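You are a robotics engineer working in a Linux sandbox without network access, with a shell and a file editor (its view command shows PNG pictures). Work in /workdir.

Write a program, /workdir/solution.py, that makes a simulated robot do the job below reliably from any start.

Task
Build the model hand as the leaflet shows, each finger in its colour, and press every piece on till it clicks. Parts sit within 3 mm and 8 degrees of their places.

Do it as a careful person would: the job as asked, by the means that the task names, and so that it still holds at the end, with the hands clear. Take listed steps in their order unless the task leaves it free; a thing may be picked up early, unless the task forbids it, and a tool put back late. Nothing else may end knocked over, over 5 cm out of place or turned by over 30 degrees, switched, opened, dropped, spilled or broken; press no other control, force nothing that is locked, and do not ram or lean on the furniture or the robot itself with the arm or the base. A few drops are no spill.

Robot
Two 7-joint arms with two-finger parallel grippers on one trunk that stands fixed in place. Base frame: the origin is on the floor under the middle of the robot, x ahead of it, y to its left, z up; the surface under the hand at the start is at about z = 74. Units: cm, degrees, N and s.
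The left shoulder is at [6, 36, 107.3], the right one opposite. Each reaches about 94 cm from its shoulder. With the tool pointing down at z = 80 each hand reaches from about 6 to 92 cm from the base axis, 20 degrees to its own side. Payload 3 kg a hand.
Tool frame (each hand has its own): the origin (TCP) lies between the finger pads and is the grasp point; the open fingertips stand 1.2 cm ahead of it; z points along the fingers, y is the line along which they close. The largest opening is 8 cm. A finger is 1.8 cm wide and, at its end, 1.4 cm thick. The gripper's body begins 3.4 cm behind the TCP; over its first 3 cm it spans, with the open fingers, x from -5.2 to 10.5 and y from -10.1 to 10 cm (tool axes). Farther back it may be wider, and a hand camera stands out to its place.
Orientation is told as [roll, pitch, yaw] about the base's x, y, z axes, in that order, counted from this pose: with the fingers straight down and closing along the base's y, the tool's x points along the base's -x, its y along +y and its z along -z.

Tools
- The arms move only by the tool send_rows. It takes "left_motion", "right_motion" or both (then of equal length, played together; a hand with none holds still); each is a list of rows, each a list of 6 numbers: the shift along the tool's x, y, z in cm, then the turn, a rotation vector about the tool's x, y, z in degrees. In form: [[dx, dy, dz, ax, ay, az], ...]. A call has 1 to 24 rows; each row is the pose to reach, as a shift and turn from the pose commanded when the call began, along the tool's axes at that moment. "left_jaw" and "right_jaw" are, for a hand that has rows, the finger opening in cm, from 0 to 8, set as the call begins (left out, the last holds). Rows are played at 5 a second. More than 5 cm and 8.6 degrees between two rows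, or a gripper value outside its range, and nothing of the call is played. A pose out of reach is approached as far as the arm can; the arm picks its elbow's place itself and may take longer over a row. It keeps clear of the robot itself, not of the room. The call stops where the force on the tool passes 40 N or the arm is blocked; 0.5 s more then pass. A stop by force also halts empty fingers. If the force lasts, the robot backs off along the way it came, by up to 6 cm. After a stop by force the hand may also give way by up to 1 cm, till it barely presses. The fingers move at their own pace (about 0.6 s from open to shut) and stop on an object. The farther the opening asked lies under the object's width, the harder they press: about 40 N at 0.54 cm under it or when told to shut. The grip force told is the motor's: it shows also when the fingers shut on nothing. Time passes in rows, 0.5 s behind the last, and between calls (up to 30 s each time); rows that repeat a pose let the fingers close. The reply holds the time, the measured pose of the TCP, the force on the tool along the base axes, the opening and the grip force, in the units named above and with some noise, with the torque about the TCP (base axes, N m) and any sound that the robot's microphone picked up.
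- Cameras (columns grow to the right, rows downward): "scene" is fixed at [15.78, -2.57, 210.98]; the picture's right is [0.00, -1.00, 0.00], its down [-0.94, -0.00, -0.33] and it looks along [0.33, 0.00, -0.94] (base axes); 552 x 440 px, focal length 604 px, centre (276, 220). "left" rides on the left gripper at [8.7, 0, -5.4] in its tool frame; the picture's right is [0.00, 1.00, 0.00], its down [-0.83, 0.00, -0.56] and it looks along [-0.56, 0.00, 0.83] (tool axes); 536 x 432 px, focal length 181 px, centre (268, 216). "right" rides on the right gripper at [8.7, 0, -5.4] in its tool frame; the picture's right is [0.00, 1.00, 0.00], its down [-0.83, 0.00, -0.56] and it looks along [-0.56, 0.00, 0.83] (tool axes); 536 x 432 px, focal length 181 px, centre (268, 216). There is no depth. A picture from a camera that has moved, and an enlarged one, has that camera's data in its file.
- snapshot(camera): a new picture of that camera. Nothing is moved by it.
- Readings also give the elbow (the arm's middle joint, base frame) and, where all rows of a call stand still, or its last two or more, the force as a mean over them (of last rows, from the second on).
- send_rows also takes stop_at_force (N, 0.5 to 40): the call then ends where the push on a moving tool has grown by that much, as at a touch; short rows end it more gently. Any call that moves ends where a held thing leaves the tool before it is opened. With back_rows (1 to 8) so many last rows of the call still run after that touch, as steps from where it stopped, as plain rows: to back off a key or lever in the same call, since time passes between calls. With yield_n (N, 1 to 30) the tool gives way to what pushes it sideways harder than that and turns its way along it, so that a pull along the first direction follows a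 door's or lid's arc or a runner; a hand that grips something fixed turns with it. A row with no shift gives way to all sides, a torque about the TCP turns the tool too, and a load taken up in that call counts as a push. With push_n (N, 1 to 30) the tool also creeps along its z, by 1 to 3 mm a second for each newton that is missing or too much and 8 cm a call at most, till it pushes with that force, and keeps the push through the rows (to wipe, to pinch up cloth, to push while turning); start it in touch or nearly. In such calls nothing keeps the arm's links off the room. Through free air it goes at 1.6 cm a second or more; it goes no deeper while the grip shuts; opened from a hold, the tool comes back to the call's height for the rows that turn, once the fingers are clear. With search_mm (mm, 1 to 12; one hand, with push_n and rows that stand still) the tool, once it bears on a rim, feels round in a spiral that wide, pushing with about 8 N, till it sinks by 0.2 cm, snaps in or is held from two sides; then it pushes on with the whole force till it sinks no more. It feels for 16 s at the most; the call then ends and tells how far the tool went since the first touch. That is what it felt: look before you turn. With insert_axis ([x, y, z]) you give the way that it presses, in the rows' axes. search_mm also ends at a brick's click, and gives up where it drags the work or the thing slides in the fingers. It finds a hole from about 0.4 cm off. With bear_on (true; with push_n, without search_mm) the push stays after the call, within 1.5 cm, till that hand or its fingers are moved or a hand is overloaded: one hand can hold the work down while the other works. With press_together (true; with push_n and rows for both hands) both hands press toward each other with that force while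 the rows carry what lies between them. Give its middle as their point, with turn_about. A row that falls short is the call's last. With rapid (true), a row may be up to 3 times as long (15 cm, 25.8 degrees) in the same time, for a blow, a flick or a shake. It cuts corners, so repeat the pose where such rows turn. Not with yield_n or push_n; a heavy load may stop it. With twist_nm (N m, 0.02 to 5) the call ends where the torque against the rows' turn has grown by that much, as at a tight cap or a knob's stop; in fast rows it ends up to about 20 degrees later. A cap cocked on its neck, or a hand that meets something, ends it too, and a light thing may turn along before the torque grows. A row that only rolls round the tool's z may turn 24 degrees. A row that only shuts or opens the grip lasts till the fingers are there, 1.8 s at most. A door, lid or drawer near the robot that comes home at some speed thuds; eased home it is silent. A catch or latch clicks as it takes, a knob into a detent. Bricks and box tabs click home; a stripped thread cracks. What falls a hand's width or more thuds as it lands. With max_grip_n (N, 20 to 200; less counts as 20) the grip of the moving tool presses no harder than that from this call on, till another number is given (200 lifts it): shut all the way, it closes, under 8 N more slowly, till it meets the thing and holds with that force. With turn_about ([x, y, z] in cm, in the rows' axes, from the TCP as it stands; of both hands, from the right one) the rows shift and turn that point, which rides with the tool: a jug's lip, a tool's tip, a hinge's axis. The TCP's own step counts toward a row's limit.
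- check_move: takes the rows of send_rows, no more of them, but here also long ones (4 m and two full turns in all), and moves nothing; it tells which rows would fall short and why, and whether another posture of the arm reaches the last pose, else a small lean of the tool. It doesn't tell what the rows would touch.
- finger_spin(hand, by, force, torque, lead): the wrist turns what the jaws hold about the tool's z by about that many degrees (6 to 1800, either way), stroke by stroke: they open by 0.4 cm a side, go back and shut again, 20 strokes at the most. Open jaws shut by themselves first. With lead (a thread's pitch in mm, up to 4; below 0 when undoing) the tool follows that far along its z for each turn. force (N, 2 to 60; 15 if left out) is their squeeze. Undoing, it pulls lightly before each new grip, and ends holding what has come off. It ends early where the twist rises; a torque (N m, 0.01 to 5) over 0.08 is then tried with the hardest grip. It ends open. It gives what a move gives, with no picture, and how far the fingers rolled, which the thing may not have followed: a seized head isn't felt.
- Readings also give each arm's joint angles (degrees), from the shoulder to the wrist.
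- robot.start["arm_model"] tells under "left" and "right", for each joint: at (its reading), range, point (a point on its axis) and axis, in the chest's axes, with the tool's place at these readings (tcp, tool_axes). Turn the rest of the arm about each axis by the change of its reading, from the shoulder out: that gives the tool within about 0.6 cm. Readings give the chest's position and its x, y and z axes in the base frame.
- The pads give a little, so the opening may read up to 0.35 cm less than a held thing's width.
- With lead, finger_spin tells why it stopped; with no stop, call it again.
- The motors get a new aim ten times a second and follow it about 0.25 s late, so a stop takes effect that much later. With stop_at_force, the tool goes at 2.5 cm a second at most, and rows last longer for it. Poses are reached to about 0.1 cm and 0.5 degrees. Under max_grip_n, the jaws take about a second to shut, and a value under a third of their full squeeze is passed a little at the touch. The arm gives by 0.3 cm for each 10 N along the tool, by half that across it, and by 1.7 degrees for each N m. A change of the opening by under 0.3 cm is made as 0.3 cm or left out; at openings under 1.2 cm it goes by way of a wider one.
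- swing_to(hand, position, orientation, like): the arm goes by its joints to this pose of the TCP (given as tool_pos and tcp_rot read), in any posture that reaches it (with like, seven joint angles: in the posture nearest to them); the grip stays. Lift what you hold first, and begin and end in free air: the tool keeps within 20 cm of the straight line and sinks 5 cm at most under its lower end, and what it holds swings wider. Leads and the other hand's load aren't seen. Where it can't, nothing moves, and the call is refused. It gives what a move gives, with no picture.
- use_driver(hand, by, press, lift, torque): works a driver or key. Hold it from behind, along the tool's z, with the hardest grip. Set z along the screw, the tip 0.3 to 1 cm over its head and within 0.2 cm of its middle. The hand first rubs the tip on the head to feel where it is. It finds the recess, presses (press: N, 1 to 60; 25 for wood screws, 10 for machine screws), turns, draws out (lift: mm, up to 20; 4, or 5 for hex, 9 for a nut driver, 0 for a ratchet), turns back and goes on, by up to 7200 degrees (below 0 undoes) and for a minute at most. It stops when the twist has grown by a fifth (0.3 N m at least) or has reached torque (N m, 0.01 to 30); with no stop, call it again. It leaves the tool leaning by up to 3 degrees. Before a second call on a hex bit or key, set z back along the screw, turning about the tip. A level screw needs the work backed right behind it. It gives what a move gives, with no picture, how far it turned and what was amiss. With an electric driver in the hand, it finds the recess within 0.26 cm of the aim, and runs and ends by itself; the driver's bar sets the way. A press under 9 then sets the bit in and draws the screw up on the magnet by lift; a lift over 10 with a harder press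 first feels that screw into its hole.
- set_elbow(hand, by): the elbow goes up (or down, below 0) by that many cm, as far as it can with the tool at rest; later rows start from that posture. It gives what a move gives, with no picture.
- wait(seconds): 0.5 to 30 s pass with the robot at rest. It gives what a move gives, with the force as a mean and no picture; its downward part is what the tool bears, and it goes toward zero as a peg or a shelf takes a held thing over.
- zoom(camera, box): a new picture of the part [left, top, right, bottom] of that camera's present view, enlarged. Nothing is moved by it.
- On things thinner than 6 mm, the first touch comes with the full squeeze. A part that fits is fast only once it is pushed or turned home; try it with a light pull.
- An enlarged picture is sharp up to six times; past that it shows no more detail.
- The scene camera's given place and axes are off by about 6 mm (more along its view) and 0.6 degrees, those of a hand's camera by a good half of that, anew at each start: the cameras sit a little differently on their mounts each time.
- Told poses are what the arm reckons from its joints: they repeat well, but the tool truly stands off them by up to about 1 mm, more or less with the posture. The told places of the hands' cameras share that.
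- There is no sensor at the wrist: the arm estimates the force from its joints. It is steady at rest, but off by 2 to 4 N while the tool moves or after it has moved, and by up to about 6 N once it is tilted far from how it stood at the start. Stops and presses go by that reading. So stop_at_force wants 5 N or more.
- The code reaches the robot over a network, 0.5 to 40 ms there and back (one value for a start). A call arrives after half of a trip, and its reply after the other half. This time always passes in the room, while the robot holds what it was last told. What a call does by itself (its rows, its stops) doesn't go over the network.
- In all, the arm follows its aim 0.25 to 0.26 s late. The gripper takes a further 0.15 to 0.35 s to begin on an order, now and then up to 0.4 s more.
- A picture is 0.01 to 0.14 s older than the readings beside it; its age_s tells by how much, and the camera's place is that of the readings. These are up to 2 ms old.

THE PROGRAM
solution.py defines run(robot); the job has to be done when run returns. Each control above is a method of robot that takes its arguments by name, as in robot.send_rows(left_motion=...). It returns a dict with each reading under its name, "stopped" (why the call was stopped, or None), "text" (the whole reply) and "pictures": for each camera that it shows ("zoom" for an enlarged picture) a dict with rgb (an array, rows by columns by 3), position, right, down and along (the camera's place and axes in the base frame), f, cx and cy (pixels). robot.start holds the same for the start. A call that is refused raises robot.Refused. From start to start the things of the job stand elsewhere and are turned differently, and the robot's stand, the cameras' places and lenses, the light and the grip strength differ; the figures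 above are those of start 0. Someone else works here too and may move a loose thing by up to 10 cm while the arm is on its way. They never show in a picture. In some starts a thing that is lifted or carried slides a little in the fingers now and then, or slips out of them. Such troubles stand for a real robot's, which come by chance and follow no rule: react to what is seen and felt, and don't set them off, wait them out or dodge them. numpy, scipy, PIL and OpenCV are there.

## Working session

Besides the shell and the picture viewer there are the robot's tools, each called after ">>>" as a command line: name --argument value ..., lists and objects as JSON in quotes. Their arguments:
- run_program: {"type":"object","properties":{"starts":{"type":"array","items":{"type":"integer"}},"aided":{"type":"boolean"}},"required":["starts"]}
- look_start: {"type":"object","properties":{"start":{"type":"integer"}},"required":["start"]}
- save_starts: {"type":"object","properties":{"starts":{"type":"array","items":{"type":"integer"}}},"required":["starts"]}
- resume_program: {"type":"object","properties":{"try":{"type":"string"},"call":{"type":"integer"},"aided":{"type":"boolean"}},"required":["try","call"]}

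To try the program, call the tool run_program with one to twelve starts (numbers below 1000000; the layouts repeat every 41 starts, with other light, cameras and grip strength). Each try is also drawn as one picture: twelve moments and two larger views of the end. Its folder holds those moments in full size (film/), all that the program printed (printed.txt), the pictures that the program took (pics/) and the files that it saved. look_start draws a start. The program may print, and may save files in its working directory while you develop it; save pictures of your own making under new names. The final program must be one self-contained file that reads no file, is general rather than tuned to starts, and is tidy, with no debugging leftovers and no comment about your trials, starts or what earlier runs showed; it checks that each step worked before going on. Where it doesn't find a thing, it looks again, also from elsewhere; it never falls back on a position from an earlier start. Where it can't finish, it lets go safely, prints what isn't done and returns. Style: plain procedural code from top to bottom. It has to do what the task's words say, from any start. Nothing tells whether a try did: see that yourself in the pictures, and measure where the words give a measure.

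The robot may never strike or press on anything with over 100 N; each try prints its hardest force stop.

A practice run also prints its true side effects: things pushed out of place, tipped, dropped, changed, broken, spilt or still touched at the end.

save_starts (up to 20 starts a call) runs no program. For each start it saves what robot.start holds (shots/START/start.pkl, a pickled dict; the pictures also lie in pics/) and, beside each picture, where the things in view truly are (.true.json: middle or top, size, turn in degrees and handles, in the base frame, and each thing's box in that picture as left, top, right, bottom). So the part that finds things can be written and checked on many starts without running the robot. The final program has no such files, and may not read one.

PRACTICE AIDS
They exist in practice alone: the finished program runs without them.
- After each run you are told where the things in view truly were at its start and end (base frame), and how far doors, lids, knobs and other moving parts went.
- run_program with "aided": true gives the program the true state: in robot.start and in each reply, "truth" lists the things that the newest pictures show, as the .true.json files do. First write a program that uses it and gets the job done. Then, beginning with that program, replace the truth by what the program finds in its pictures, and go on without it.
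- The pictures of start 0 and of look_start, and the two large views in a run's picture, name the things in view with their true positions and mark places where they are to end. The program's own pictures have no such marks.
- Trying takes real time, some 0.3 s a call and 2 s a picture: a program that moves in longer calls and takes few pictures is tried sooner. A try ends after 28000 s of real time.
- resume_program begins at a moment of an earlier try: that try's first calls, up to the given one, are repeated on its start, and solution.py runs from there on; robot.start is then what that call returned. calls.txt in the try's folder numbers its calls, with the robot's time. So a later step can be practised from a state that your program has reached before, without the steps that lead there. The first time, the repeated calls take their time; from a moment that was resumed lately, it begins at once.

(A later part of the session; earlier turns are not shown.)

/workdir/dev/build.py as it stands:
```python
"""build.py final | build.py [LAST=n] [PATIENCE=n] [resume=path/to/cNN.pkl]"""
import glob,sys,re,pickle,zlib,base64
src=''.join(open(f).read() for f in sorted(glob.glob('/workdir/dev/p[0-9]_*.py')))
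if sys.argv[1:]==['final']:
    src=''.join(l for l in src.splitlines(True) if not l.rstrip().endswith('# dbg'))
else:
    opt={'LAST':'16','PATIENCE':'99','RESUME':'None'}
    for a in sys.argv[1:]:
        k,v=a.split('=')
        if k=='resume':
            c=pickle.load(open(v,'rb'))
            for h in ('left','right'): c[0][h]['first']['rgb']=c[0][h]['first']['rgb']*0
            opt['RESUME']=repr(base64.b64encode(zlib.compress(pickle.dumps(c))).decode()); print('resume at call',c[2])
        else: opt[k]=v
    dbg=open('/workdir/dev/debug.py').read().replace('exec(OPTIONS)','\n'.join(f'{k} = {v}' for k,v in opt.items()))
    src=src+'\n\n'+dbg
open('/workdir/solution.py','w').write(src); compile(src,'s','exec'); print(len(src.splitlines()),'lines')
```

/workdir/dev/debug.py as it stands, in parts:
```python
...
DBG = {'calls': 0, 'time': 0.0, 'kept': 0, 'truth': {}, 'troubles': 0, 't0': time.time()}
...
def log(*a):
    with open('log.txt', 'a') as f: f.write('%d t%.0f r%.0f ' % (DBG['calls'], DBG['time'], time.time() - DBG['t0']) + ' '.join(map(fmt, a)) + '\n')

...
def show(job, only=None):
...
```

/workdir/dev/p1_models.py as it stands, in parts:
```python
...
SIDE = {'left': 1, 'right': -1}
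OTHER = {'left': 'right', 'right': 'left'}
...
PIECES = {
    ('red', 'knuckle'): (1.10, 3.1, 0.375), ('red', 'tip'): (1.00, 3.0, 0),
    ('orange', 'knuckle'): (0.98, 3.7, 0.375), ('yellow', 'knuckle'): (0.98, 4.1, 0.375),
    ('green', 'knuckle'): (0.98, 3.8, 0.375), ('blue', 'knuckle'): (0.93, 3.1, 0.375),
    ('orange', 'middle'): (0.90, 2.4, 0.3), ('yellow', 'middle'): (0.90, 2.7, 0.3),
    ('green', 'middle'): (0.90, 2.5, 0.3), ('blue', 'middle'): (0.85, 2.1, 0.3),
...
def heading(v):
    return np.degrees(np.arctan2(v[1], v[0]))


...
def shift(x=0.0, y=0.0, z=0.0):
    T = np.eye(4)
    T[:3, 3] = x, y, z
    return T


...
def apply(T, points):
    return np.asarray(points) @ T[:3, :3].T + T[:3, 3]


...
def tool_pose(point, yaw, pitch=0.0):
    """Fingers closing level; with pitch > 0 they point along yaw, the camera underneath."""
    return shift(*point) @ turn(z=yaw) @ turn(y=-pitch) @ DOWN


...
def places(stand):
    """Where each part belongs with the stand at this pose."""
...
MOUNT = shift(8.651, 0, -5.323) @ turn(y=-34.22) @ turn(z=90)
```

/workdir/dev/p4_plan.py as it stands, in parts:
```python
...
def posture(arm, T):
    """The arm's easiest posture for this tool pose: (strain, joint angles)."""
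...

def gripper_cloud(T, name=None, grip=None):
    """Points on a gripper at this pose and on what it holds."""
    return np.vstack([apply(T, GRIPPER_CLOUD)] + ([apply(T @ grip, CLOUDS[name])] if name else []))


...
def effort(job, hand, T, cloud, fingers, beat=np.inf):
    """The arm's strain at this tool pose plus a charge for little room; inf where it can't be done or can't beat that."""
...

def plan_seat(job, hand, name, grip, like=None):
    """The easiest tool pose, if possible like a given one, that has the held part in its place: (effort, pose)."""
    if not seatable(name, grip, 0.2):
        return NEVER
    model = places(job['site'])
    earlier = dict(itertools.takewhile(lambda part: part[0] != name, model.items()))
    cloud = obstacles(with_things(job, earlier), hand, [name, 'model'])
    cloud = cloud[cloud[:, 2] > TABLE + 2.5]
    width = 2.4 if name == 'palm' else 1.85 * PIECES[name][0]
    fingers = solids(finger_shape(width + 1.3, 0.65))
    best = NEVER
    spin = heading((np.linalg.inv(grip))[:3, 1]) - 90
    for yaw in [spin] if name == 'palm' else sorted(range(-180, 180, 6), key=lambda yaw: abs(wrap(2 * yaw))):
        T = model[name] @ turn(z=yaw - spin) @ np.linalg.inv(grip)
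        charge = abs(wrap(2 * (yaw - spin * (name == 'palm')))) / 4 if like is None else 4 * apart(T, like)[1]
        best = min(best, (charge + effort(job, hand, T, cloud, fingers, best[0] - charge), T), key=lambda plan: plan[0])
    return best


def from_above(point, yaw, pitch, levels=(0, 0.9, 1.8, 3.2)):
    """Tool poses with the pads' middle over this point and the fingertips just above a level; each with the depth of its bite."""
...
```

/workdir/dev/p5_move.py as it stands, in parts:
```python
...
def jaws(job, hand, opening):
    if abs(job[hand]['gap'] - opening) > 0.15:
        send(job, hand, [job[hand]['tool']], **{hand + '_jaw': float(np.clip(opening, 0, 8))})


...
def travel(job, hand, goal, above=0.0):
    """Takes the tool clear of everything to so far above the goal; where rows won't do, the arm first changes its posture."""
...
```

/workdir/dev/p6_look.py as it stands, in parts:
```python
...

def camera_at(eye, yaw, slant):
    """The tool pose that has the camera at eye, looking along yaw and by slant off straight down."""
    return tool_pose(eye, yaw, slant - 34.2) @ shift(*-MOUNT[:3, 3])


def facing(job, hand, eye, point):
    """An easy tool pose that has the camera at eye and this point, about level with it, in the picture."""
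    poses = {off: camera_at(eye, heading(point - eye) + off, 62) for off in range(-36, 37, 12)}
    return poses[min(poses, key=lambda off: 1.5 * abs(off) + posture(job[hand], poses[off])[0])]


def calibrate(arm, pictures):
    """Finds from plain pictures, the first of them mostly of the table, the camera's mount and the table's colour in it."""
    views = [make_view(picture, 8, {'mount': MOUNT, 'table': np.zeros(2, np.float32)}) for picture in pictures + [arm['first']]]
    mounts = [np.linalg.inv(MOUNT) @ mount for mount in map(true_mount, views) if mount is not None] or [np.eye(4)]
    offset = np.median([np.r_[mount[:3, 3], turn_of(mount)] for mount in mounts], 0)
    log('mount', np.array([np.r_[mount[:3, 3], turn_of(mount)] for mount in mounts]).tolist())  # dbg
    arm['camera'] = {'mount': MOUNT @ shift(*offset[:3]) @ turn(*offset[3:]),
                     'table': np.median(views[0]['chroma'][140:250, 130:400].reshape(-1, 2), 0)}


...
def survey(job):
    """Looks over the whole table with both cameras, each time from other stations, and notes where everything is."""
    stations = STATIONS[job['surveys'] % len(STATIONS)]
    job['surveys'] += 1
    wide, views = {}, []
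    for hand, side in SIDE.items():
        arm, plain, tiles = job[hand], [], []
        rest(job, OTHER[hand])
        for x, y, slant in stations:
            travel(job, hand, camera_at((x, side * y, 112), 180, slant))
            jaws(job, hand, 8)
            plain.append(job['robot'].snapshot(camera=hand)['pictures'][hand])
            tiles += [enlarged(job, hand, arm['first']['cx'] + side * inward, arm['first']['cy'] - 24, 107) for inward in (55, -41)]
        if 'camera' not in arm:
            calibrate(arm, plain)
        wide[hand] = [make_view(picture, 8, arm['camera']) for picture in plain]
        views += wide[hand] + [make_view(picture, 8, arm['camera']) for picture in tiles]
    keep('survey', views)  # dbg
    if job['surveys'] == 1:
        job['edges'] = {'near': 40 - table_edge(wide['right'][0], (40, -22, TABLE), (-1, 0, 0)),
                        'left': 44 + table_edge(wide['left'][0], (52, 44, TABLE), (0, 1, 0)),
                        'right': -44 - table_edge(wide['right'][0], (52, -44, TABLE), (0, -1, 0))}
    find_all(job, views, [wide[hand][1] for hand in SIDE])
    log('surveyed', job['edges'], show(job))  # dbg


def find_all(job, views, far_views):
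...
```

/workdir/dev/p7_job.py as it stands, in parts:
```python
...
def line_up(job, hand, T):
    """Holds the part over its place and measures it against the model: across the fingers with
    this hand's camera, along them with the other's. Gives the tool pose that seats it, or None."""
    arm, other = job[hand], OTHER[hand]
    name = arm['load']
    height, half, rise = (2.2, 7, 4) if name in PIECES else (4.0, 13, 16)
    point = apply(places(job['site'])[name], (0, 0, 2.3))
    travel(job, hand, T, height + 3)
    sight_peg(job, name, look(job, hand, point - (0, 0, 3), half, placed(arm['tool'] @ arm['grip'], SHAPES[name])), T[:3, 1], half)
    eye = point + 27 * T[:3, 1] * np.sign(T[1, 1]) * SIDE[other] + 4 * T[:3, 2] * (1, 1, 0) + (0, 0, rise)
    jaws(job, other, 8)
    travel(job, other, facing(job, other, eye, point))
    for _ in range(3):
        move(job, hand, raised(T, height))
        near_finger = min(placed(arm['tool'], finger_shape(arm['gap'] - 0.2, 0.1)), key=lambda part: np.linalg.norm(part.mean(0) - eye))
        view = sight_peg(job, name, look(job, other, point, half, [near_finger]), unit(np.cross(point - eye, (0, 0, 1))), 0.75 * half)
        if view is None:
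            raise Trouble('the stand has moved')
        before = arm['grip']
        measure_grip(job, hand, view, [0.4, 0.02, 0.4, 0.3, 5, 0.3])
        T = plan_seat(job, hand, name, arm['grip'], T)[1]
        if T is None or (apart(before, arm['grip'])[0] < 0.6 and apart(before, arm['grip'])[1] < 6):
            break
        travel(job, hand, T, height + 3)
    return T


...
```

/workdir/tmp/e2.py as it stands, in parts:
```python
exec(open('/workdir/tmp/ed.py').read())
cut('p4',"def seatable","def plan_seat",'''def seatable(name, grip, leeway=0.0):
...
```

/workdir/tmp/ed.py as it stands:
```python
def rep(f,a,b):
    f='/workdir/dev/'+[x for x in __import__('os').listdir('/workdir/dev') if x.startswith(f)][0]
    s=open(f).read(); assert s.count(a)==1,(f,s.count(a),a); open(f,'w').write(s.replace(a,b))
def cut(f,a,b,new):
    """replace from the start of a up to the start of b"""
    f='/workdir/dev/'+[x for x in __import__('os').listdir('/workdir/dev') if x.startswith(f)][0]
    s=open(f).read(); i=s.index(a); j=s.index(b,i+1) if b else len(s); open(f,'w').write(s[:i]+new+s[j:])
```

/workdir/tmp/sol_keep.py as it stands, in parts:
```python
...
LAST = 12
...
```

```bash
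cd /workdir && cat > tmp/e3.py <<'EOF'
exec(open('/workdir/tmp/ed.py').read())
cut('p6',"def facing(","def calibrate(","")
cut('p6',"def camera_at(","def calibrate(","")
rep('p4',"def gripper_cloud(",'''def camera_at(eye, yaw, slant):
    """The tool pose that has the camera at eye, looking along yaw and by slant off straight down."""
    return tool_pose(eye, yaw, slant - 34.2) @ shift(*-MOUNT[:3, 3])


def gripper_cloud(''')
rep('p4',"def plan_seat(",'''def plan_watch(job, hand, name, T):
    """The pose from which this hand's camera looks along the closing line of the other, seating a part at the pose T: (effort, pose)."""
    point = apply(places(job['site'])[name], (0, 0, 2.3))
    eye = point + 27 * T[:3, 1] * np.sign(T[1, 1]) * SIDE[hand] + 4 * T[:3, 2] * (1, 1, 0) + (0, 0, 4 if name in PIECES else 16)
    poses = {off: camera_at(eye, heading(point - eye) + off, 62) for off in range(-36, 37, 12)}
    return min(((1.5 * abs(off) + posture(job[hand], pose)[0], pose) for off, pose in poses.items()), key=lambda plan: plan[0])


def plan_seat(''')
rep('p4',"""        best = min(best, (charge + effort(job, hand, T, cloud, fingers, best[0] - charge), T), key=lambda plan: plan[0])
    return best


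def from_above""","""        cost = charge + effort(job, hand, T, cloud, fingers, best[0] - charge)
        if cost < best[0]:
            best = min(best, (cost + max(0, plan_watch(job, OTHER[hand], name, T)[0] - 40), T), key=lambda plan: plan[0])
    return best


def from_above""")
rep('p7',"    height, half, rise = (2.2, 7, 4) if name in PIECES else (4.0, 13, 16)","    height, half = (2.2, 7) if name in PIECES else (4.0, 13)")
rep('p7',"""    eye = point + 27 * T[:3, 1] * np.sign(T[1, 1]) * SIDE[other] + 4 * T[:3, 2] * (1, 1, 0) + (0, 0, rise)
    jaws(job, other, 8)
    travel(job, other, facing(job, other, eye, point))
""","""    station = plan_watch(job, other, name, T)[1]
    eye = apply(station, MOUNT[:3, 3])
    jaws(job, other, 8)
    travel(job, other, station)
""")
EOF
python tmp/e3.py; python dev/build.py PATIENCE=8; cat tmp/pl.py
```

```text
1770 lines
exec(open('/workdir/dev/lib.py').read())
for s in map(int,sys.argv[1:]):
    job=offline_job(s); t=time.time(); th=job['things']
    c,p=plan_grip(job,'stand',SIDE); cs,site=plan_site(job,p['hand'],np.linalg.inv(p['tool'])@th['stand'])
    out='%d stand %d%s site %d %s %.1fs'%(s,c,p['hand'][0],cs,site[:2,3],time.time()-t); job['site']=site; th['stand']=site
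    t=time.time(); c,p=plan_grip(job,'palm',SIDE); out+=' palm %.0f %s'%(c,p and (p['hand'][0],describe(p['tool']),round(p['width'],1)))
    if p:
        G=np.linalg.inv(p['tool'])@th['palm']
        if abs(G[1,1])<0.7:
            job[p['hand']].update(load='palm',grip=G); th.pop('palm'); H=plan_handover(job,p['hand']); job[p['hand']]['load']=None
            out+=' H%d'%len(H)
            if H: out+=' %s %d %d'%(H[0][0][:3,3].round(),posture(job[p['hand']],H[0][0])[0],posture(job[OTHER[p['hand']]],H[0][1])[0])
    out+=' %.1fs\n  '%(time.time()-t); P=places(site); th['palm']=P['palm']
    for n in PIECES:
        if n in th:
            t=time.time(); c,p=plan_grip(job,n,SIDE); out+=' %s%.0f'%(short(n),c)
            if p:
                G=np.linalg.inv(p['tool'])@th[n]; out+=p['hand'][0]
                if plan_seat(job,p['hand'],n,G)[1] is None:
                    th.pop(n); job[p['hand']].update(load=n,grip=G); ca,T=plan_aside(job,p['hand']); job[p['hand']]['load']=None; out+='>%.0f'%ca
            if time.time()-t>2: out+='(%.0fs)'%(time.time()-t)
        th[n]=P[n]
    print(out,flush=True)
```

```bash
cd /workdir && cat > tmp/e4.py <<'EOF'
exec(open('/workdir/tmp/ed.py').read())
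rep('p6',"""    log('surveyed', job['edges'], show(job))  # dbg
""","""    log('surveyed', job['edges'], show(job))  # dbg
    surveyed(job)  # dbg
""")
EOF
python tmp/e4.py; cat >> dev/debug.py <<'EOF'

def surveyed(job):
    if job['surveys'] == 1:
        pickle.dump(({k: v for k, v in job.items() if k != 'robot'}, ['stand', 'palm', *PIECES], DBG['calls'], dict(DBG['truth'])), open('first.pkl', 'wb'))
        if LAST == 0: raise SystemExit('surveyed')
EOF
python dev/build.py LAST=0
```

```text
1776 lines
```

>>> run_program --starts '[47,50,51,52,54,56,57,58,60,61,62,63]' --aided true

```text
start 47: the program crashed; ended at 24 s after 25 calls; force stops 0; side effects: none; picture: runs/030_start47/film.png
truly, at the start (base frame, cm): wrist stand middle [60.8, -8.0, 77.8], turned 2.0 degrees; printed palm middle [46.8, -24.9, 75.2], turned 62.0 degrees; red knuckle joint middle [76.0, -7.2, 75.0], turned -21.0 degrees; red finger tip middle [57.2, 21.4, 74.9], turned -63.0 degrees; orange knuckle joint middle [53.9, 15.9, 74.9], turned 122.0 degrees; orange finger joint middle [90.6, -26.5, 74.9], turned 82.0 degrees; orange finger tip middle [77.2, 22.8, 74.8], turned 93.0 degrees; yellow knuckle joint middle [76.7, 0.7, 74.9], turned -170.0 degrees; yellow finger joint middle [66.2, 5.5, 74.9], turned 129.0 degrees; yellow finger tip middle [80.0, -44.1, 74.8], turned 20.0 degrees; green knuckle joint middle [74.3, -16.3, 74.9], turned -114.0 degrees; green finger joint middle [81.7, 13.0, 74.9], turned -78.0 degrees; green finger tip middle [58.1, 29.7, 74.8], turned 31.0 degrees; blue knuckle joint middle [62.7, -17.6, 74.9], turned -149.0 degrees; blue finger joint middle [71.3, -30.0, 75.7], turned 18.0 degrees; blue finger tip middle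 [47.5, 9.7, 74.7], turned 73.0 degrees
truly, at the end (base frame, cm): wrist stand middle [60.8, -8.0, 77.8], turned 2.0 degrees; printed palm middle [46.8, -24.9, 75.2], turned 62.0 degrees; red knuckle joint middle [76.0, -7.2, 75.0], turned -21.0 degrees; red finger tip middle [57.2, 21.4, 74.9], turned -63.0 degrees; orange knuckle joint middle [53.9, 15.9, 74.9], turned 122.0 degrees; orange finger joint middle [90.6, -26.5, 74.9], turned 82.0 degrees; orange finger tip middle [77.2, 22.8, 74.8], turned 93.0 degrees; yellow knuckle joint middle [76.7, 0.7, 74.9], turned -170.0 degrees; yellow finger joint middle [66.2, 5.5, 74.9], turned 129.0 degrees; yellow finger tip middle [80.0, -44.1, 74.8], turned 20.0 degrees; green knuckle joint middle [74.3, -16.3, 74.9], turned -114.0 degrees; green finger joint middle [81.7, 13.0, 74.9], turned -78.0 degrees; green finger tip middle [58.1, 29.7, 74.8], turned 31.0 degrees; blue knuckle joint middle [62.7, -17.6, 74.9], turned -149.0 degrees; blue finger joint middle [71.3, -30.0, 75.7], turned 18.0 degrees; blue finger tip middle [47.5, 9.7, 74.7], turned 73.0 degrees
surveyed

start 50: the program crashed; ended at 23 s after 25 calls; force stops 0; side effects: none; picture: runs/030_start50/film.png
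truly, at the start (base frame, cm): wrist stand middle [54.8, -14.0, 77.8], turned 88.0 degrees; printed palm middle [81.0, -42.9, 75.2], turned -62.0 degrees; red knuckle joint middle [80.6, -7.9, 75.0], turned 98.0 degrees; red finger tip middle [57.8, 7.7, 74.9], turned 47.0 degrees; orange knuckle joint middle [74.5, 14.5, 75.8], turned 167.0 degrees; orange finger joint middle [72.8, -20.3, 74.9], turned -16.0 degrees; orange finger tip middle [59.0, 10.9, 74.8], turned 155.0 degrees; yellow knuckle joint middle [57.0, -26.8, 74.9], turned -122.0 degrees; yellow finger joint middle [79.2, -2.7, 74.9], turned -97.0 degrees; yellow finger tip middle [80.0, -14.0, 74.8], turned -66.0 degrees; green knuckle joint middle [91.2, -29.1, 74.9], turned 60.0 degrees; green finger joint middle [79.1, 14.7, 75.1], turned -98.0 degrees; green finger tip middle [56.1, -1.8, 74.8], turned 67.0 degrees; blue knuckle joint middle [74.5, -28.8, 74.9], turned 142.0 degrees; blue finger joint middle [68.7, -19.1, 74.8], turned -154.0 degrees; blue finger tip middle [71.6, -3.3, 74.7], turned 73.0 degrees
truly, at the end (base frame, cm): wrist stand middle [54.8, -14.0, 77.8], turned 88.0 degrees; printed palm middle [81.0, -42.9, 75.2], turned -62.0 degrees; red knuckle joint middle [80.6, -7.9, 75.0], turned 98.0 degrees; red finger tip middle [57.8, 7.7, 74.9], turned 47.0 degrees; orange knuckle joint middle [74.5, 14.5, 75.8], turned 167.0 degrees; orange finger joint middle [72.8, -20.3, 74.9], turned -16.0 degrees; orange finger tip middle [59.0, 10.9, 74.8], turned 155.0 degrees; yellow knuckle joint middle [57.0, -26.8, 74.9], turned -122.0 degrees; yellow finger joint middle [79.2, -2.7, 74.9], turned -97.0 degrees; yellow finger tip middle [80.0, -14.0, 74.8], turned -66.0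 degrees; green knuckle joint middle [91.2, -29.1, 74.9], turned 60.0 degrees; green finger joint middle [79.1, 14.7, 75.1], turned -98.0 degrees; green finger tip middle [56.1, -1.8, 74.8], turned 67.0 degrees; blue knuckle joint middle [74.5, -28.8, 74.9], turned 142.0 degrees; blue finger joint middle [68.7, -19.1, 74.8], turned -154.0 degrees; blue finger tip middle [71.6, -3.3, 74.7], turned 73.0 degrees
surveyed

start 51: the program crashed; ended at 25 s after 27 calls; force stops 0; side effects: none; picture: runs/030_start51/film.png
truly, at the start (base frame, cm): wrist stand middle [59.0, 1.5, 77.8], turned 151.0 degrees; printed palm middle [79.5, 0.0, 75.2], turned 64.0 degrees; red knuckle joint middle [77.1, 28.1, 75.0], turned 111.0 degrees; red finger tip middle [74.0, 3.0, 74.9], turned -50.0 degrees; orange knuckle joint middle [81.6, 23.0, 74.9], turned 76.0 degrees; orange finger joint middle [58.9, -21.0, 74.9], turned -96.0 degrees; orange finger tip middle [51.0, 13.5, 74.8], turned 9.0 degrees; yellow knuckle joint middle [90.9, -12.4, 74.9], turned -69.0 degrees; yellow finger joint middle [58.1, 13.5, 74.9], turned 82.0 degrees; yellow finger tip middle [44.3, -26.8, 74.8], turned -50.0 degrees; green knuckle joint middle [61.9, -11.1, 74.9], turned -115.0 degrees; green finger joint middle [67.1, 39.9, 74.9], turned -135.0 degrees; green finger tip middle [65.8, 32.2, 75.7], turned 58.0 degrees; blue knuckle joint middle [73.4, -4.6, 74.9], turned 147.0 degrees; blue finger joint middle [74.3, 9.0, 74.8], turned 66.0 degrees; blue finger tip middle [61.1, 39.9, 74.7], turned -25.0 degrees
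truly, at the end (base frame, cm): wrist stand middle [59.0, 1.5, 77.8], turned 151.0 degrees; printed palm middle [79.5, 0.0, 75.2], turned 64.0 degrees; red knuckle joint middle [77.1, 28.1, 75.0], turned 111.0 degrees; red finger tip middle [74.0, 3.0, 74.9], turned -50.0 degrees; orange knuckle joint middle [81.6, 23.0, 74.9], turned 76.0 degrees; orange finger joint middle [58.9, -21.0, 74.9], turned -96.0 degrees; orange finger tip middle [51.0, 13.5, 74.8], turned 9.0 degrees; yellow knuckle joint middle [90.9, -12.4, 74.9], turned -69.0 degrees; yellow finger joint middle [58.1, 13.5, 74.9], turned 82.0 degrees; yellow finger tip middle [44.3, -26.8, 74.8], turned -50.0 degrees; green knuckle joint middle [61.9, -11.1, 74.9], turned -115.0 degrees; green finger joint middle [67.1, 39.9, 74.9], turned -135.0 degrees; green finger tip middle [65.8, 32.2, 75.7], turned 58.0 degrees; blue knuckle joint middle [73.4, -4.6, 74.9], turned 147.0 degrees; blue finger joint middle [74.3, 9.0, 74.8], turned 66.0 degrees; dowel board middle [66.5, -23.5, 74.8], turned -90.0 degrees
surveyed

start 52: the program crashed; ended at 23 s after 25 calls; force stops 0; side effects: none; picture: runs/030_start52/film.png
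truly, at the start (base frame, cm): wrist stand middle [70.6, -6.0, 77.8], turned 152.0 degrees; printed palm middle [90.3, -27.7, 75.2], turned -171.0 degrees; red knuckle joint middle [62.2, 31.3, 75.1], turned -93.0 degrees; red finger tip middle [68.9, 16.8, 75.8], turned 87.0 degrees; orange knuckle joint middle [70.6, 37.8, 74.9], turned -46.0 degrees; orange finger joint middle [74.4, -33.1, 74.9], turned 17.0 degrees; orange finger tip middle [78.4, 9.0, 74.8], turned -112.0 degrees; yellow knuckle joint middle [38.5, -12.2, 74.9], turned 138.0 degrees; yellow finger joint middle [49.1, -4.2, 74.9], turned 7.0 degrees; yellow finger tip middle [55.9, -40.0, 74.8], turned 30.0 degrees; green knuckle joint middle [54.3, -13.4, 74.9], turned -16.0 degrees; green finger joint middle [67.1, 35.4, 74.9], turned 70.0 degrees; green finger tip middle [63.8, 8.9, 75.7], turned 110.0 degrees; blue knuckle joint middle [53.6, -29.0, 74.9], turned 46.0 degrees; blue finger joint middle [56.3, -0.6, 74.8], turned 33.0 degrees; blue finger tip middle [42.6, 6.0, 74.7], turned -176.0 degrees
truly, at the end (base frame, cm): wrist stand middle [70.6, -6.0, 77.8], turned 152.0 degrees; printed palm middle [90.3, -27.7, 75.2], turned -171.0 degrees; red knuckle joint middle [62.2, 31.3, 75.1], turned -93.0 degrees; red finger tip middle [68.9, 16.8, 75.8], turned 87.0 degrees; orange knuckle joint middle [70.6, 37.8, 74.9], turned -46.0 degrees; orange finger joint middle [74.4, -33.1, 74.9], turned 17.0 degrees; orange finger tip middle [78.4, 9.0, 74.8], turned -112.0 degrees; yellow knuckle joint middle [38.5, -12.2, 74.9], turned 138.0 degrees; yellow finger joint middle [49.1, -4.2, 74.9], turned 7.0 degrees; yellow finger tip middle [55.9, -40.0, 74.8], turned 30.0 degrees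; green knuckle joint middle [54.3, -13.4, 74.9], turned -16.0 degrees; green finger joint middle [67.1, 35.4, 74.9], turned 70.0 degrees; green finger tip middle [63.8, 8.9, 75.7], turned 110.0 degrees; blue knuckle joint middle [53.6, -29.0, 74.9], turned 46.0 degrees; blue finger joint middle [56.3, -0.6, 74.8], turned 33.0 degrees; blue finger tip middle [42.6, 6.0, 74.7], turned -176.0 degrees
surveyed

start 54: the program crashed; ended at 24 s after 25 calls; force stops 0; side effects: none; picture: runs/030_start54/film.png
truly, at the start (base frame, cm): wrist stand middle [59.6, -1.3, 77.8], turned 5.0 degrees; printed palm middle [92.7, -26.2, 78.7], turned -9.0 degrees; red knuckle joint middle [72.3, 36.6, 75.0], turned 65.0 degrees; red finger tip middle [54.8, 8.4, 74.9], turned -21.0 degrees; orange knuckle joint middle [81.0, 20.9, 74.9], turned -131.0 degrees; orange finger joint middle [71.0, -13.0, 74.9], turned -132.0 degrees; orange finger tip middle [55.9, 13.4, 74.8], turned -107.0 degrees; yellow knuckle joint middle [72.4, 5.8, 74.9], turned -153.0 degrees; yellow finger joint middle [55.3, 27.9, 74.9], turned -3.0 degrees; yellow finger tip middle [61.4, -11.3, 74.8], turned -3.0 degrees; green knuckle joint middle [74.2, -28.0, 75.0], turned -146.0 degrees; green finger joint middle [57.7, 34.6, 74.9], turned -38.0 degrees; green finger tip middle [83.6, 11.1, 74.8], turned -107.0 degrees; blue knuckle joint middle [55.2, -28.9, 74.9], turned -82.0 degrees; blue finger joint middle [89.5, -19.5, 74.8], turned -43.0 degrees; blue finger tip middle [78.7, -5.6, 74.7], turned -49.0 degrees
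truly, at the end (base frame, cm): wrist stand middle [59.6, -1.3, 77.8], turned 5.0 degrees; printed palm middle [92.7, -26.2, 78.7], turned -9.0 degrees; red knuckle joint middle [72.3, 36.6, 75.0], turned 65.0 degrees; red finger tip middle [54.8, 8.4, 74.9], turned -21.0 degrees; orange knuckle joint middle [81.0, 20.9, 74.9], turned -131.0 degrees; orange finger joint middle [71.0, -13.0, 74.9], turned -132.0 degrees; orange finger tip middle [55.9, 13.4, 74.8], turned -107.0 degrees; yellow knuckle joint middle [72.4, 5.8, 74.9], turned -153.0 degrees; yellow finger joint middle [55.3, 27.9, 74.9], turned -3.0 degrees; yellow finger tip middle [61.4, -11.3, 74.8], turned -3.0 degrees; green knuckle joint middle [74.2, -28.0, 75.0], turned -146.0 degrees; green finger joint middle [57.7, 34.6, 74.9], turned -38.0 degrees; green finger tip middle [83.6, 11.1, 74.8], turned -107.0 degrees; blue knuckle joint middle [55.2, -28.9, 74.9], turned -82.0 degrees; blue finger joint middle [89.5, -19.5, 74.8], turned -43.0 degrees; blue finger tip middle [78.7, -5.6, 74.7], turned -49.0 degrees
surveyed

start 56: the program crashed; ended at 23 s after 25 calls; force stops 0; side effects: none; picture: runs/030_start56/film.png
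truly, at the start (base frame, cm): wrist stand middle [52.7, 3.0, 77.8], turned -118.0 degrees; printed palm middle [68.6, -7.7, 75.2], turned -111.0 degrees; red knuckle joint middle [53.5, -12.2, 75.0], turned 73.0 degrees; red finger tip middle [73.5, 23.5, 75.8], turned -135.0 degrees; orange knuckle joint middle [60.5, 23.7, 74.9], turned 115.0 degrees; orange finger joint middle [62.6, -23.2, 74.9], turned 154.0 degrees; orange finger tip middle [74.7, 29.1, 74.8], turned 93.0 degrees; yellow knuckle joint middle [76.6, -46.8, 74.9], turned -16.0 degrees; yellow finger joint middle [67.9, 21.3, 75.8], turned 43.0 degrees; yellow finger tip middle [62.3, -17.5, 74.8], turned -107.0 degrees; green knuckle joint middle [76.1, -2.8, 74.9], turned -4.0 degrees; green finger joint middle [83.0, -9.8, 74.9], turned -144.0 degrees; green finger tip middle [44.8, 17.7, 74.8], turned 122.0 degrees; blue knuckle joint middle [61.4, -10.8, 74.9], turned -16.0 degrees; blue finger joint middle [72.3, -21.0, 74.8], turned -55.0 degrees; blue finger tip middle [52.8, 14.7, 74.7], turned 42.0 degrees
truly, at the end (base frame, cm): wrist stand middle [52.7, 3.0, 77.8], turned -118.0 degrees; printed palm middle [68.6, -7.7, 75.2], turned -111.0 degrees; red knuckle joint middle [53.5, -12.2, 75.0], turned 73.0 degrees; red finger tip middle [73.5, 23.5, 75.8], turned -135.0 degrees; orange knuckle joint middle [60.5, 23.7, 74.9], turned 115.0 degrees; orange finger joint middle [62.6, -23.2, 74.9], turned 154.0 degrees; orange finger tip middle [74.7, 29.1, 74.8], turned 93.0 degrees; yellow knuckle joint middle [76.6, -46.8, 74.9], turned -16.0 degrees; yellow finger joint middle [67.9, 21.3, 75.8], turned 43.0 degrees; yellow finger tip middle [62.3, -17.5, 74.8], turned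 -107.0 degrees; green knuckle joint middle [76.1, -2.8, 74.9], turned -4.0 degrees; green finger joint middle [83.0, -9.8, 74.9], turned -144.0 degrees; green finger tip middle [44.8, 17.7, 74.8], turned 122.0 degrees; blue knuckle joint middle [61.4, -10.8, 74.9], turned -16.0 degrees; blue finger joint middle [72.3, -21.0, 74.8], turned -55.0 degrees; blue finger tip middle [52.8, 14.7, 74.7], turned 42.0 degrees
surveyed

start 57: the program crashed; ended at 23 s after 25 calls; force stops 0; side effects: none; picture: runs/030_start57/film.png
truly, at the start (base frame, cm): wrist stand middle [61.8, -11.6, 77.8], turned -89.0 degrees; printed palm middle [76.9, -14.5, 75.2], turned 87.0 degrees; red knuckle joint middle [51.3, 1.4, 75.0], turned 75.0 degrees; red finger tip middle [73.7, 20.1, 74.9], turned -103.0 degrees; orange knuckle joint middle [71.5, 9.9, 75.0], turned -19.0 degrees; orange finger joint middle [61.8, -46.2, 74.9], turned 104.0 degrees; orange finger tip middle [51.4, 16.5, 74.8], turned 44.0 degrees; yellow knuckle joint middle [74.7, 3.6, 74.9], turned -76.0 degrees; yellow finger joint middle [74.2, 8.5, 74.9], turned -19.0 degrees; yellow finger tip middle [46.1, -13.0, 74.8], turned -112.0 degrees; green knuckle joint middle [37.5, -30.7, 74.9], turned -49.0 degrees; green finger joint middle [53.1, -12.1, 74.9], turned 45.0 degrees; green finger tip middle [61.9, -2.6, 74.8], turned -123.0 degrees; blue knuckle joint middle [58.0, -44.0, 74.9], turned -26.0 degrees; blue finger joint middle [69.7, -28.5, 74.8], turned 139.0 degrees; blue finger tip middle [49.4, 6.5, 74.7], turned -92.0 degrees
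truly, at the end (base frame, cm): wrist stand middle [61.8, -11.6, 77.8], turned -89.0 degrees; printed palm middle [76.9, -14.5, 75.2], turned 87.0 degrees; red knuckle joint middle [51.3, 1.4, 75.0], turned 75.0 degrees; red finger tip middle [73.7, 20.1, 74.9], turned -103.0 degrees; orange knuckle joint middle [71.5, 9.9, 75.0], turned -19.0 degrees; orange finger joint middle [61.8, -46.2, 74.9], turned 104.0 degrees; orange finger tip middle [51.4, 16.5, 74.8], turned 44.0 degrees; yellow knuckle joint middle [74.7, 3.6, 74.9], turned -76.0 degrees; yellow finger joint middle [74.2, 8.5, 74.9], turned -19.0 degrees; yellow finger tip middle [46.1, -13.0, 74.8], turned -112.0 degrees; green knuckle joint middle [37.5, -30.7, 74.9], turned -49.0 degrees; green finger joint middle [53.1, -12.1, 74.9], turned 45.0 degrees; green finger tip middle [61.9, -2.6, 74.8], turned -123.0 degrees; blue finger joint middle [69.7, -28.5, 74.8], turned 139.0 degrees; blue finger tip middle [49.4, 6.5, 74.7], turned -92.0 degrees; palm rest middle [76.5, -30.0, 75.4], turned -90.0 degrees
surveyed

start 58: the program crashed; ended at 23 s after 25 calls; force stops 0; side effects: none; picture: runs/030_start58/film.png
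truly, at the start (base frame, cm): wrist stand middle [55.3, -7.3, 77.8], turned -3.0 degrees; printed palm middle [71.1, -7.2, 75.2], turned 105.0 degrees; red knuckle joint middle [61.3, 33.8, 75.0], turned -145.0 degrees; red finger tip middle [66.6, 36.5, 74.9], turned 9.0 degrees; orange knuckle joint middle [73.2, 3.7, 74.9], turned -76.0 degrees; orange finger joint middle [59.1, -32.8, 74.9], turned -103.0 degrees; orange finger tip middle [52.6, 11.4, 74.8], turned 65.0 degrees; yellow knuckle joint middle [63.3, -23.6, 74.9], turned 128.0 degrees; yellow finger joint middle [50.6, 5.1, 74.9], turned 162.0 degrees; yellow finger tip middle [68.2, -39.3, 74.8], turned 116.0 degrees; green knuckle joint middle [47.9, -24.3, 75.8], turned 30.0 degrees; green finger joint middle [72.5, 27.7, 74.9], turned 28.0 degrees; green finger tip middle [43.6, 10.4, 74.8], turned -3.0 degrees; blue knuckle joint middle [80.1, -33.7, 74.9], turned 107.0 degrees; blue finger joint middle [65.3, -16.2, 74.8], turned 47.0 degrees; blue finger tip middle [48.6, 12.1, 74.7], turned 177.0 degrees
truly, at the end (base frame, cm): wrist stand middle [55.3, -7.3, 77.8], turned -3.0 degrees; printed palm middle [71.1, -7.2, 75.2], turned 105.0 degrees; red knuckle joint middle [61.3, 33.8, 75.0], turned -145.0 degrees; red finger tip middle [66.6, 36.5, 74.9], turned 9.0 degrees; orange knuckle joint middle [73.2, 3.7, 74.9], turned -76.0 degrees; orange finger joint middle [59.1, -32.8, 74.9], turned -103.0 degrees; orange finger tip middle [52.6, 11.4, 74.8], turned 65.0 degrees; yellow knuckle joint middle [63.3, -23.6, 74.9], turned 128.0 degrees; yellow finger joint middle [50.6, 5.1, 74.9], turned 162.0 degrees; yellow finger tip middle [68.2, -39.3, 74.8], turned 116.0 degrees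; green knuckle joint middle [47.9, -24.3, 75.8], turned 30.0 degrees; green finger joint middle [72.5, 27.7, 74.9], turned 28.0 degrees; green finger tip middle [43.6, 10.4, 74.8], turned -3.0 degrees; blue knuckle joint middle [80.1, -33.7, 74.9], turned 107.0 degrees; blue finger joint middle [65.3, -16.2, 74.8], turned 47.0 degrees; blue finger tip middle [48.6, 12.1, 74.7], turned 177.0 degrees
surveyed

start 60: the program crashed; ended at 24 s after 25 calls; force stops 0; side effects: none; picture: runs/030_start60/film.png
truly, at the start (base frame, cm): wrist stand middle [68.2, -8.0, 77.8], turned -18.0 degrees; printed palm middle [81.4, -6.9, 75.2], turned -101.0 degrees; red knuckle joint middle [55.5, -4.9, 75.0], turned 131.0 degrees; red finger tip middle [60.1, 7.7, 74.9], turned -85.0 degrees; orange knuckle joint middle [81.8, 12.4, 74.9], turned 171.0 degrees; orange finger joint middle [82.6, -39.3, 74.9], turned 162.0 degrees; orange finger tip middle [66.5, 31.2, 74.8], turned 9.0 degrees; yellow knuckle joint middle [64.5, -26.9, 75.8], turned 23.0 degrees; yellow finger joint middle [59.0, 15.8, 74.9], turned 145.0 degrees; yellow finger tip middle [73.7, -21.8, 74.8], turned 154.0 degrees; green knuckle joint middle [47.0, -15.9, 74.9], turned 8.0 degrees; green finger joint middle [70.7, 26.2, 74.9], turned 2.0 degrees; green finger tip middle [49.1, 4.6, 74.8], turned 24.0 degrees; blue knuckle joint middle [58.8, -42.8, 74.9], turned -30.0 degrees; blue finger joint middle [60.7, 3.9, 74.8], turned 54.0 degrees; blue finger tip middle [53.1, -16.1, 74.7], turned -166.0 degrees
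truly, at the end (base frame, cm): wrist stand middle [68.2, -8.0, 77.8], turned -18.0 degrees; printed palm middle [81.4, -6.9, 75.2], turned -101.0 degrees; red knuckle joint middle [55.5, -4.9, 75.0], turned 131.0 degrees; red finger tip middle [60.1, 7.7, 74.9], turned -85.0 degrees; orange knuckle joint middle [81.8, 12.4, 74.9], turned 171.0 degrees; orange finger joint middle [82.6, -39.3, 74.9], turned 162.0 degrees; orange finger tip middle [66.5, 31.2, 74.8], turned 9.0 degrees; yellow knuckle joint middle [64.5, -26.9, 75.8], turned 23.0 degrees; yellow finger joint middle [59.0, 15.8, 74.9], turned 145.0 degrees; yellow finger tip middle [73.7, -21.8, 74.8], turned 154.0 degrees; green knuckle joint middle [47.0, -15.9, 74.9], turned 8.0 degrees; green finger joint middle [70.7, 26.2, 74.9], turned 2.0 degrees; green finger tip middle [49.1, 4.6, 74.8], turned 24.0 degrees; blue finger joint middle [60.7, 3.9, 74.8], turned 54.0 degrees; blue finger tip middle [53.1, -16.1, 74.7], turned -166.0 degrees; palm rest middle [81.5, -30.0, 75.4], turned -90.0 degrees
surveyed

start 61: the program crashed; ended at 23 s after 25 calls; force stops 0; side effects: none; picture: runs/030_start61/film.png
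truly, at the start (base frame, cm): wrist stand middle [61.8, -1.7, 77.8], turned -115.0 degrees; printed palm middle [63.8, -16.3, 75.3], turned 6.0 degrees; red knuckle joint middle [50.3, 5.6, 75.0], turned -108.0 degrees; red finger tip middle [50.4, 19.1, 74.9], turned -70.0 degrees; orange knuckle joint middle [53.6, 32.5, 74.9], turned 58.0 degrees; orange finger joint middle [70.1, -40.4, 74.9], turned 157.0 degrees; orange finger tip middle [67.3, 24.8, 75.7], turned -96.0 degrees; yellow knuckle joint middle [48.1, -2.6, 74.9], turned -3.0 degrees; yellow finger joint middle [73.8, 25.6, 74.9], turned 100.0 degrees; yellow finger tip middle [75.1, -34.7, 74.8], turned 42.0 degrees; green knuckle joint middle [46.6, -13.0, 74.9], turned -177.0 degrees; green finger joint middle [74.8, -1.6, 74.9], turned -25.0 degrees; green finger tip middle [72.3, 4.2, 74.8], turned 11.0 degrees; blue knuckle joint middle [50.6, -39.0, 74.9], turned -95.0 degrees; blue finger joint middle [49.8, -25.6, 74.8], turned 42.0 degrees; blue finger tip middle [73.1, 18.3, 74.7], turned 41.0 degrees
truly, at the end (base frame, cm): wrist stand middle [61.8, -1.7, 77.8], turned -115.0 degrees; printed palm middle [63.8, -16.3, 75.3], turned 6.0 degrees; red knuckle joint middle [50.3, 5.6, 75.0], turned -108.0 degrees; red finger tip middle [50.4, 19.1, 74.9], turned -70.0 degrees; orange knuckle joint middle [53.6, 32.5, 74.9], turned 58.0 degrees; orange finger joint middle [70.1, -40.4, 74.9], turned 157.0 degrees; orange finger tip middle [67.3, 24.8, 75.7], turned -96.0 degrees; yellow knuckle joint middle [48.1, -2.6, 74.9], turned -3.0 degrees; yellow finger joint middle [73.8, 25.6, 74.9], turned 100.0 degrees; yellow finger tip middle [75.1, -34.7, 74.8], turned 42.0 degrees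; green knuckle joint middle [46.6, -13.0, 74.9], turned -177.0 degrees; green finger joint middle [74.8, -1.6, 74.9], turned -25.0 degrees; green finger tip middle [72.3, 4.2, 74.8], turned 11.0 degrees; blue knuckle joint middle [50.6, -39.0, 74.9], turned -95.0 degrees; blue finger joint middle [49.8, -25.6, 74.8], turned 42.0 degrees; blue finger tip middle [73.1, 18.3, 74.7], turned 41.0 degrees
surveyed

start 62: the program crashed; ended at 26 s after 27 calls; force stops 0; side effects: none; picture: runs/030_start62/film.png
truly, at the start (base frame, cm): wrist stand middle [67.5, -2.9, 77.8], turned -93.0 degrees; printed palm middle [88.3, -16.4, 75.6], turned -19.0 degrees; red knuckle joint middle [67.4, 10.4, 75.0], turned -44.0 degrees; red finger tip middle [80.0, 6.9, 74.9], turned -139.0 degrees; orange knuckle joint middle [82.4, 17.1, 74.9], turned -35.0 degrees; orange finger joint middle [54.4, 3.3, 74.9], turned -24.0 degrees; orange finger tip middle [78.3, 34.9, 74.8], turned 77.0 degrees; yellow knuckle joint middle [74.4, -13.7, 75.0], turned 46.0 degrees; yellow finger joint middle [56.7, 7.2, 74.9], turned -28.0 degrees; yellow finger tip middle [76.6, -32.5, 74.8], turned 123.0 degrees; green knuckle joint middle [76.5, -1.5, 74.9], turned 2.0 degrees; green finger joint middle [81.7, -5.2, 74.9], turned 129.0 degrees; green finger tip middle [58.8, 28.7, 74.8], turned -141.0 degrees; blue knuckle joint middle [67.9, -35.6, 74.9], turned -151.0 degrees; blue finger joint middle [57.7, -9.6, 74.8], turned 104.0 degrees; blue finger tip middle [76.4, -8.7, 74.7], turned -55.0 degrees
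truly, at the end (base frame, cm): wrist stand middle [67.5, -2.9, 77.8], turned -93.0 degrees; printed palm middle [88.3, -16.4, 75.6], turned -19.0 degrees; red knuckle joint middle [67.4, 10.4, 75.0], turned -44.0 degrees; red finger tip middle [80.0, 6.9, 74.9], turned -139.0 degrees; orange knuckle joint middle [82.4, 17.1, 74.9], turned -35.0 degrees; orange finger joint middle [54.4, 3.3, 74.9], turned -24.0 degrees; orange finger tip middle [78.3, 34.9, 74.8], turned 77.0 degrees; yellow knuckle joint middle [74.4, -13.7, 75.0], turned 46.0 degrees; yellow finger joint middle [56.7, 7.2, 74.9], turned -28.0 degrees; yellow finger tip middle [76.6, -32.5, 74.8], turned 123.0 degrees; green knuckle joint middle [76.5, -1.5, 74.9], turned 2.0 degrees; green finger joint middle [81.7, -5.2, 74.9], turned 129.0 degrees; green finger tip middle [58.8, 28.7, 74.8], turned -141.0 degrees; blue knuckle joint middle [67.9, -35.6, 74.9], turned -151.0 degrees; blue finger joint middle [57.7, -9.6, 74.8], turned 104.0 degrees; blue finger tip middle [76.4, -8.7, 74.7], turned -55.0 degrees
surveyed

start 63: the program crashed; ended at 23 s after 25 calls; force stops 0; side effects: none; picture: runs/030_start63/film.png
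truly, at the start (base frame, cm): wrist stand middle [68.2, -10.8, 77.8], turned -93.0 degrees; printed palm middle [84.9, -22.8, 78.7], turned -5.0 degrees; red knuckle joint middle [57.9, -14.0, 75.0], turned -88.0 degrees; red finger tip middle [76.3, 26.6, 74.9], turned 55.0 degrees; orange knuckle joint middle [57.2, 7.2, 74.9], turned 43.0 degrees; orange finger joint middle [60.7, -31.1, 75.8], turned 30.0 degrees; orange finger tip middle [79.6, 2.7, 74.8], turned 106.0 degrees; yellow knuckle joint middle [71.2, -37.7, 74.9], turned 120.0 degrees; yellow finger joint middle [81.9, -5.7, 74.9], turned -3.0 degrees; yellow finger tip middle [73.8, -23.9, 74.8], turned -33.0 degrees; green knuckle joint middle [58.4, -46.0, 75.0], turned -88.0 degrees; green finger joint middle [63.5, 29.2, 74.9], turned 128.0 degrees; green finger tip middle [79.2, 19.0, 74.8], turned -2.0 degrees; blue knuckle joint middle [79.3, -42.2, 74.9], turned -53.0 degrees; blue finger joint middle [77.5, -18.0, 74.8], turned -121.0 degrees; blue finger tip middle [78.6, 8.5, 74.7], turned 87.0 degrees
truly, at the end (base frame, cm): wrist stand middle [68.2, -10.8, 77.8], turned -93.0 degrees; printed palm middle [84.9, -22.8, 78.7], turned -5.0 degrees; red knuckle joint middle [57.9, -14.0, 75.0], turned -88.0 degrees; red finger tip middle [76.3, 26.6, 74.9], turned 55.0 degrees; orange knuckle joint middle [57.2, 7.2, 74.9], turned 43.0 degrees; orange finger joint middle [60.7, -31.1, 75.8], turned 30.0 degrees; orange finger tip middle [79.6, 2.7, 74.8], turned 106.0 degrees; yellow knuckle joint middle [71.2, -37.7, 74.9], turned 120.0 degrees; yellow finger joint middle [81.9, -5.7, 74.9], turned -3.0 degrees; yellow finger tip middle [73.8, -23.9, 74.8], turned -33.0 degrees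; green knuckle joint middle [58.4, -46.0, 75.0], turned -88.0 degrees; green finger joint middle [63.5, 29.2, 74.9], turned 128.0 degrees; green finger tip middle [79.2, 19.0, 74.8], turned -2.0 degrees; blue knuckle joint middle [79.3, -42.2, 74.9], turned -53.0 degrees; blue finger joint middle [77.5, -18.0, 74.8], turned -121.0 degrees; blue finger tip middle [78.6, 8.5, 74.7], turned 87.0 degrees
surveyed
```

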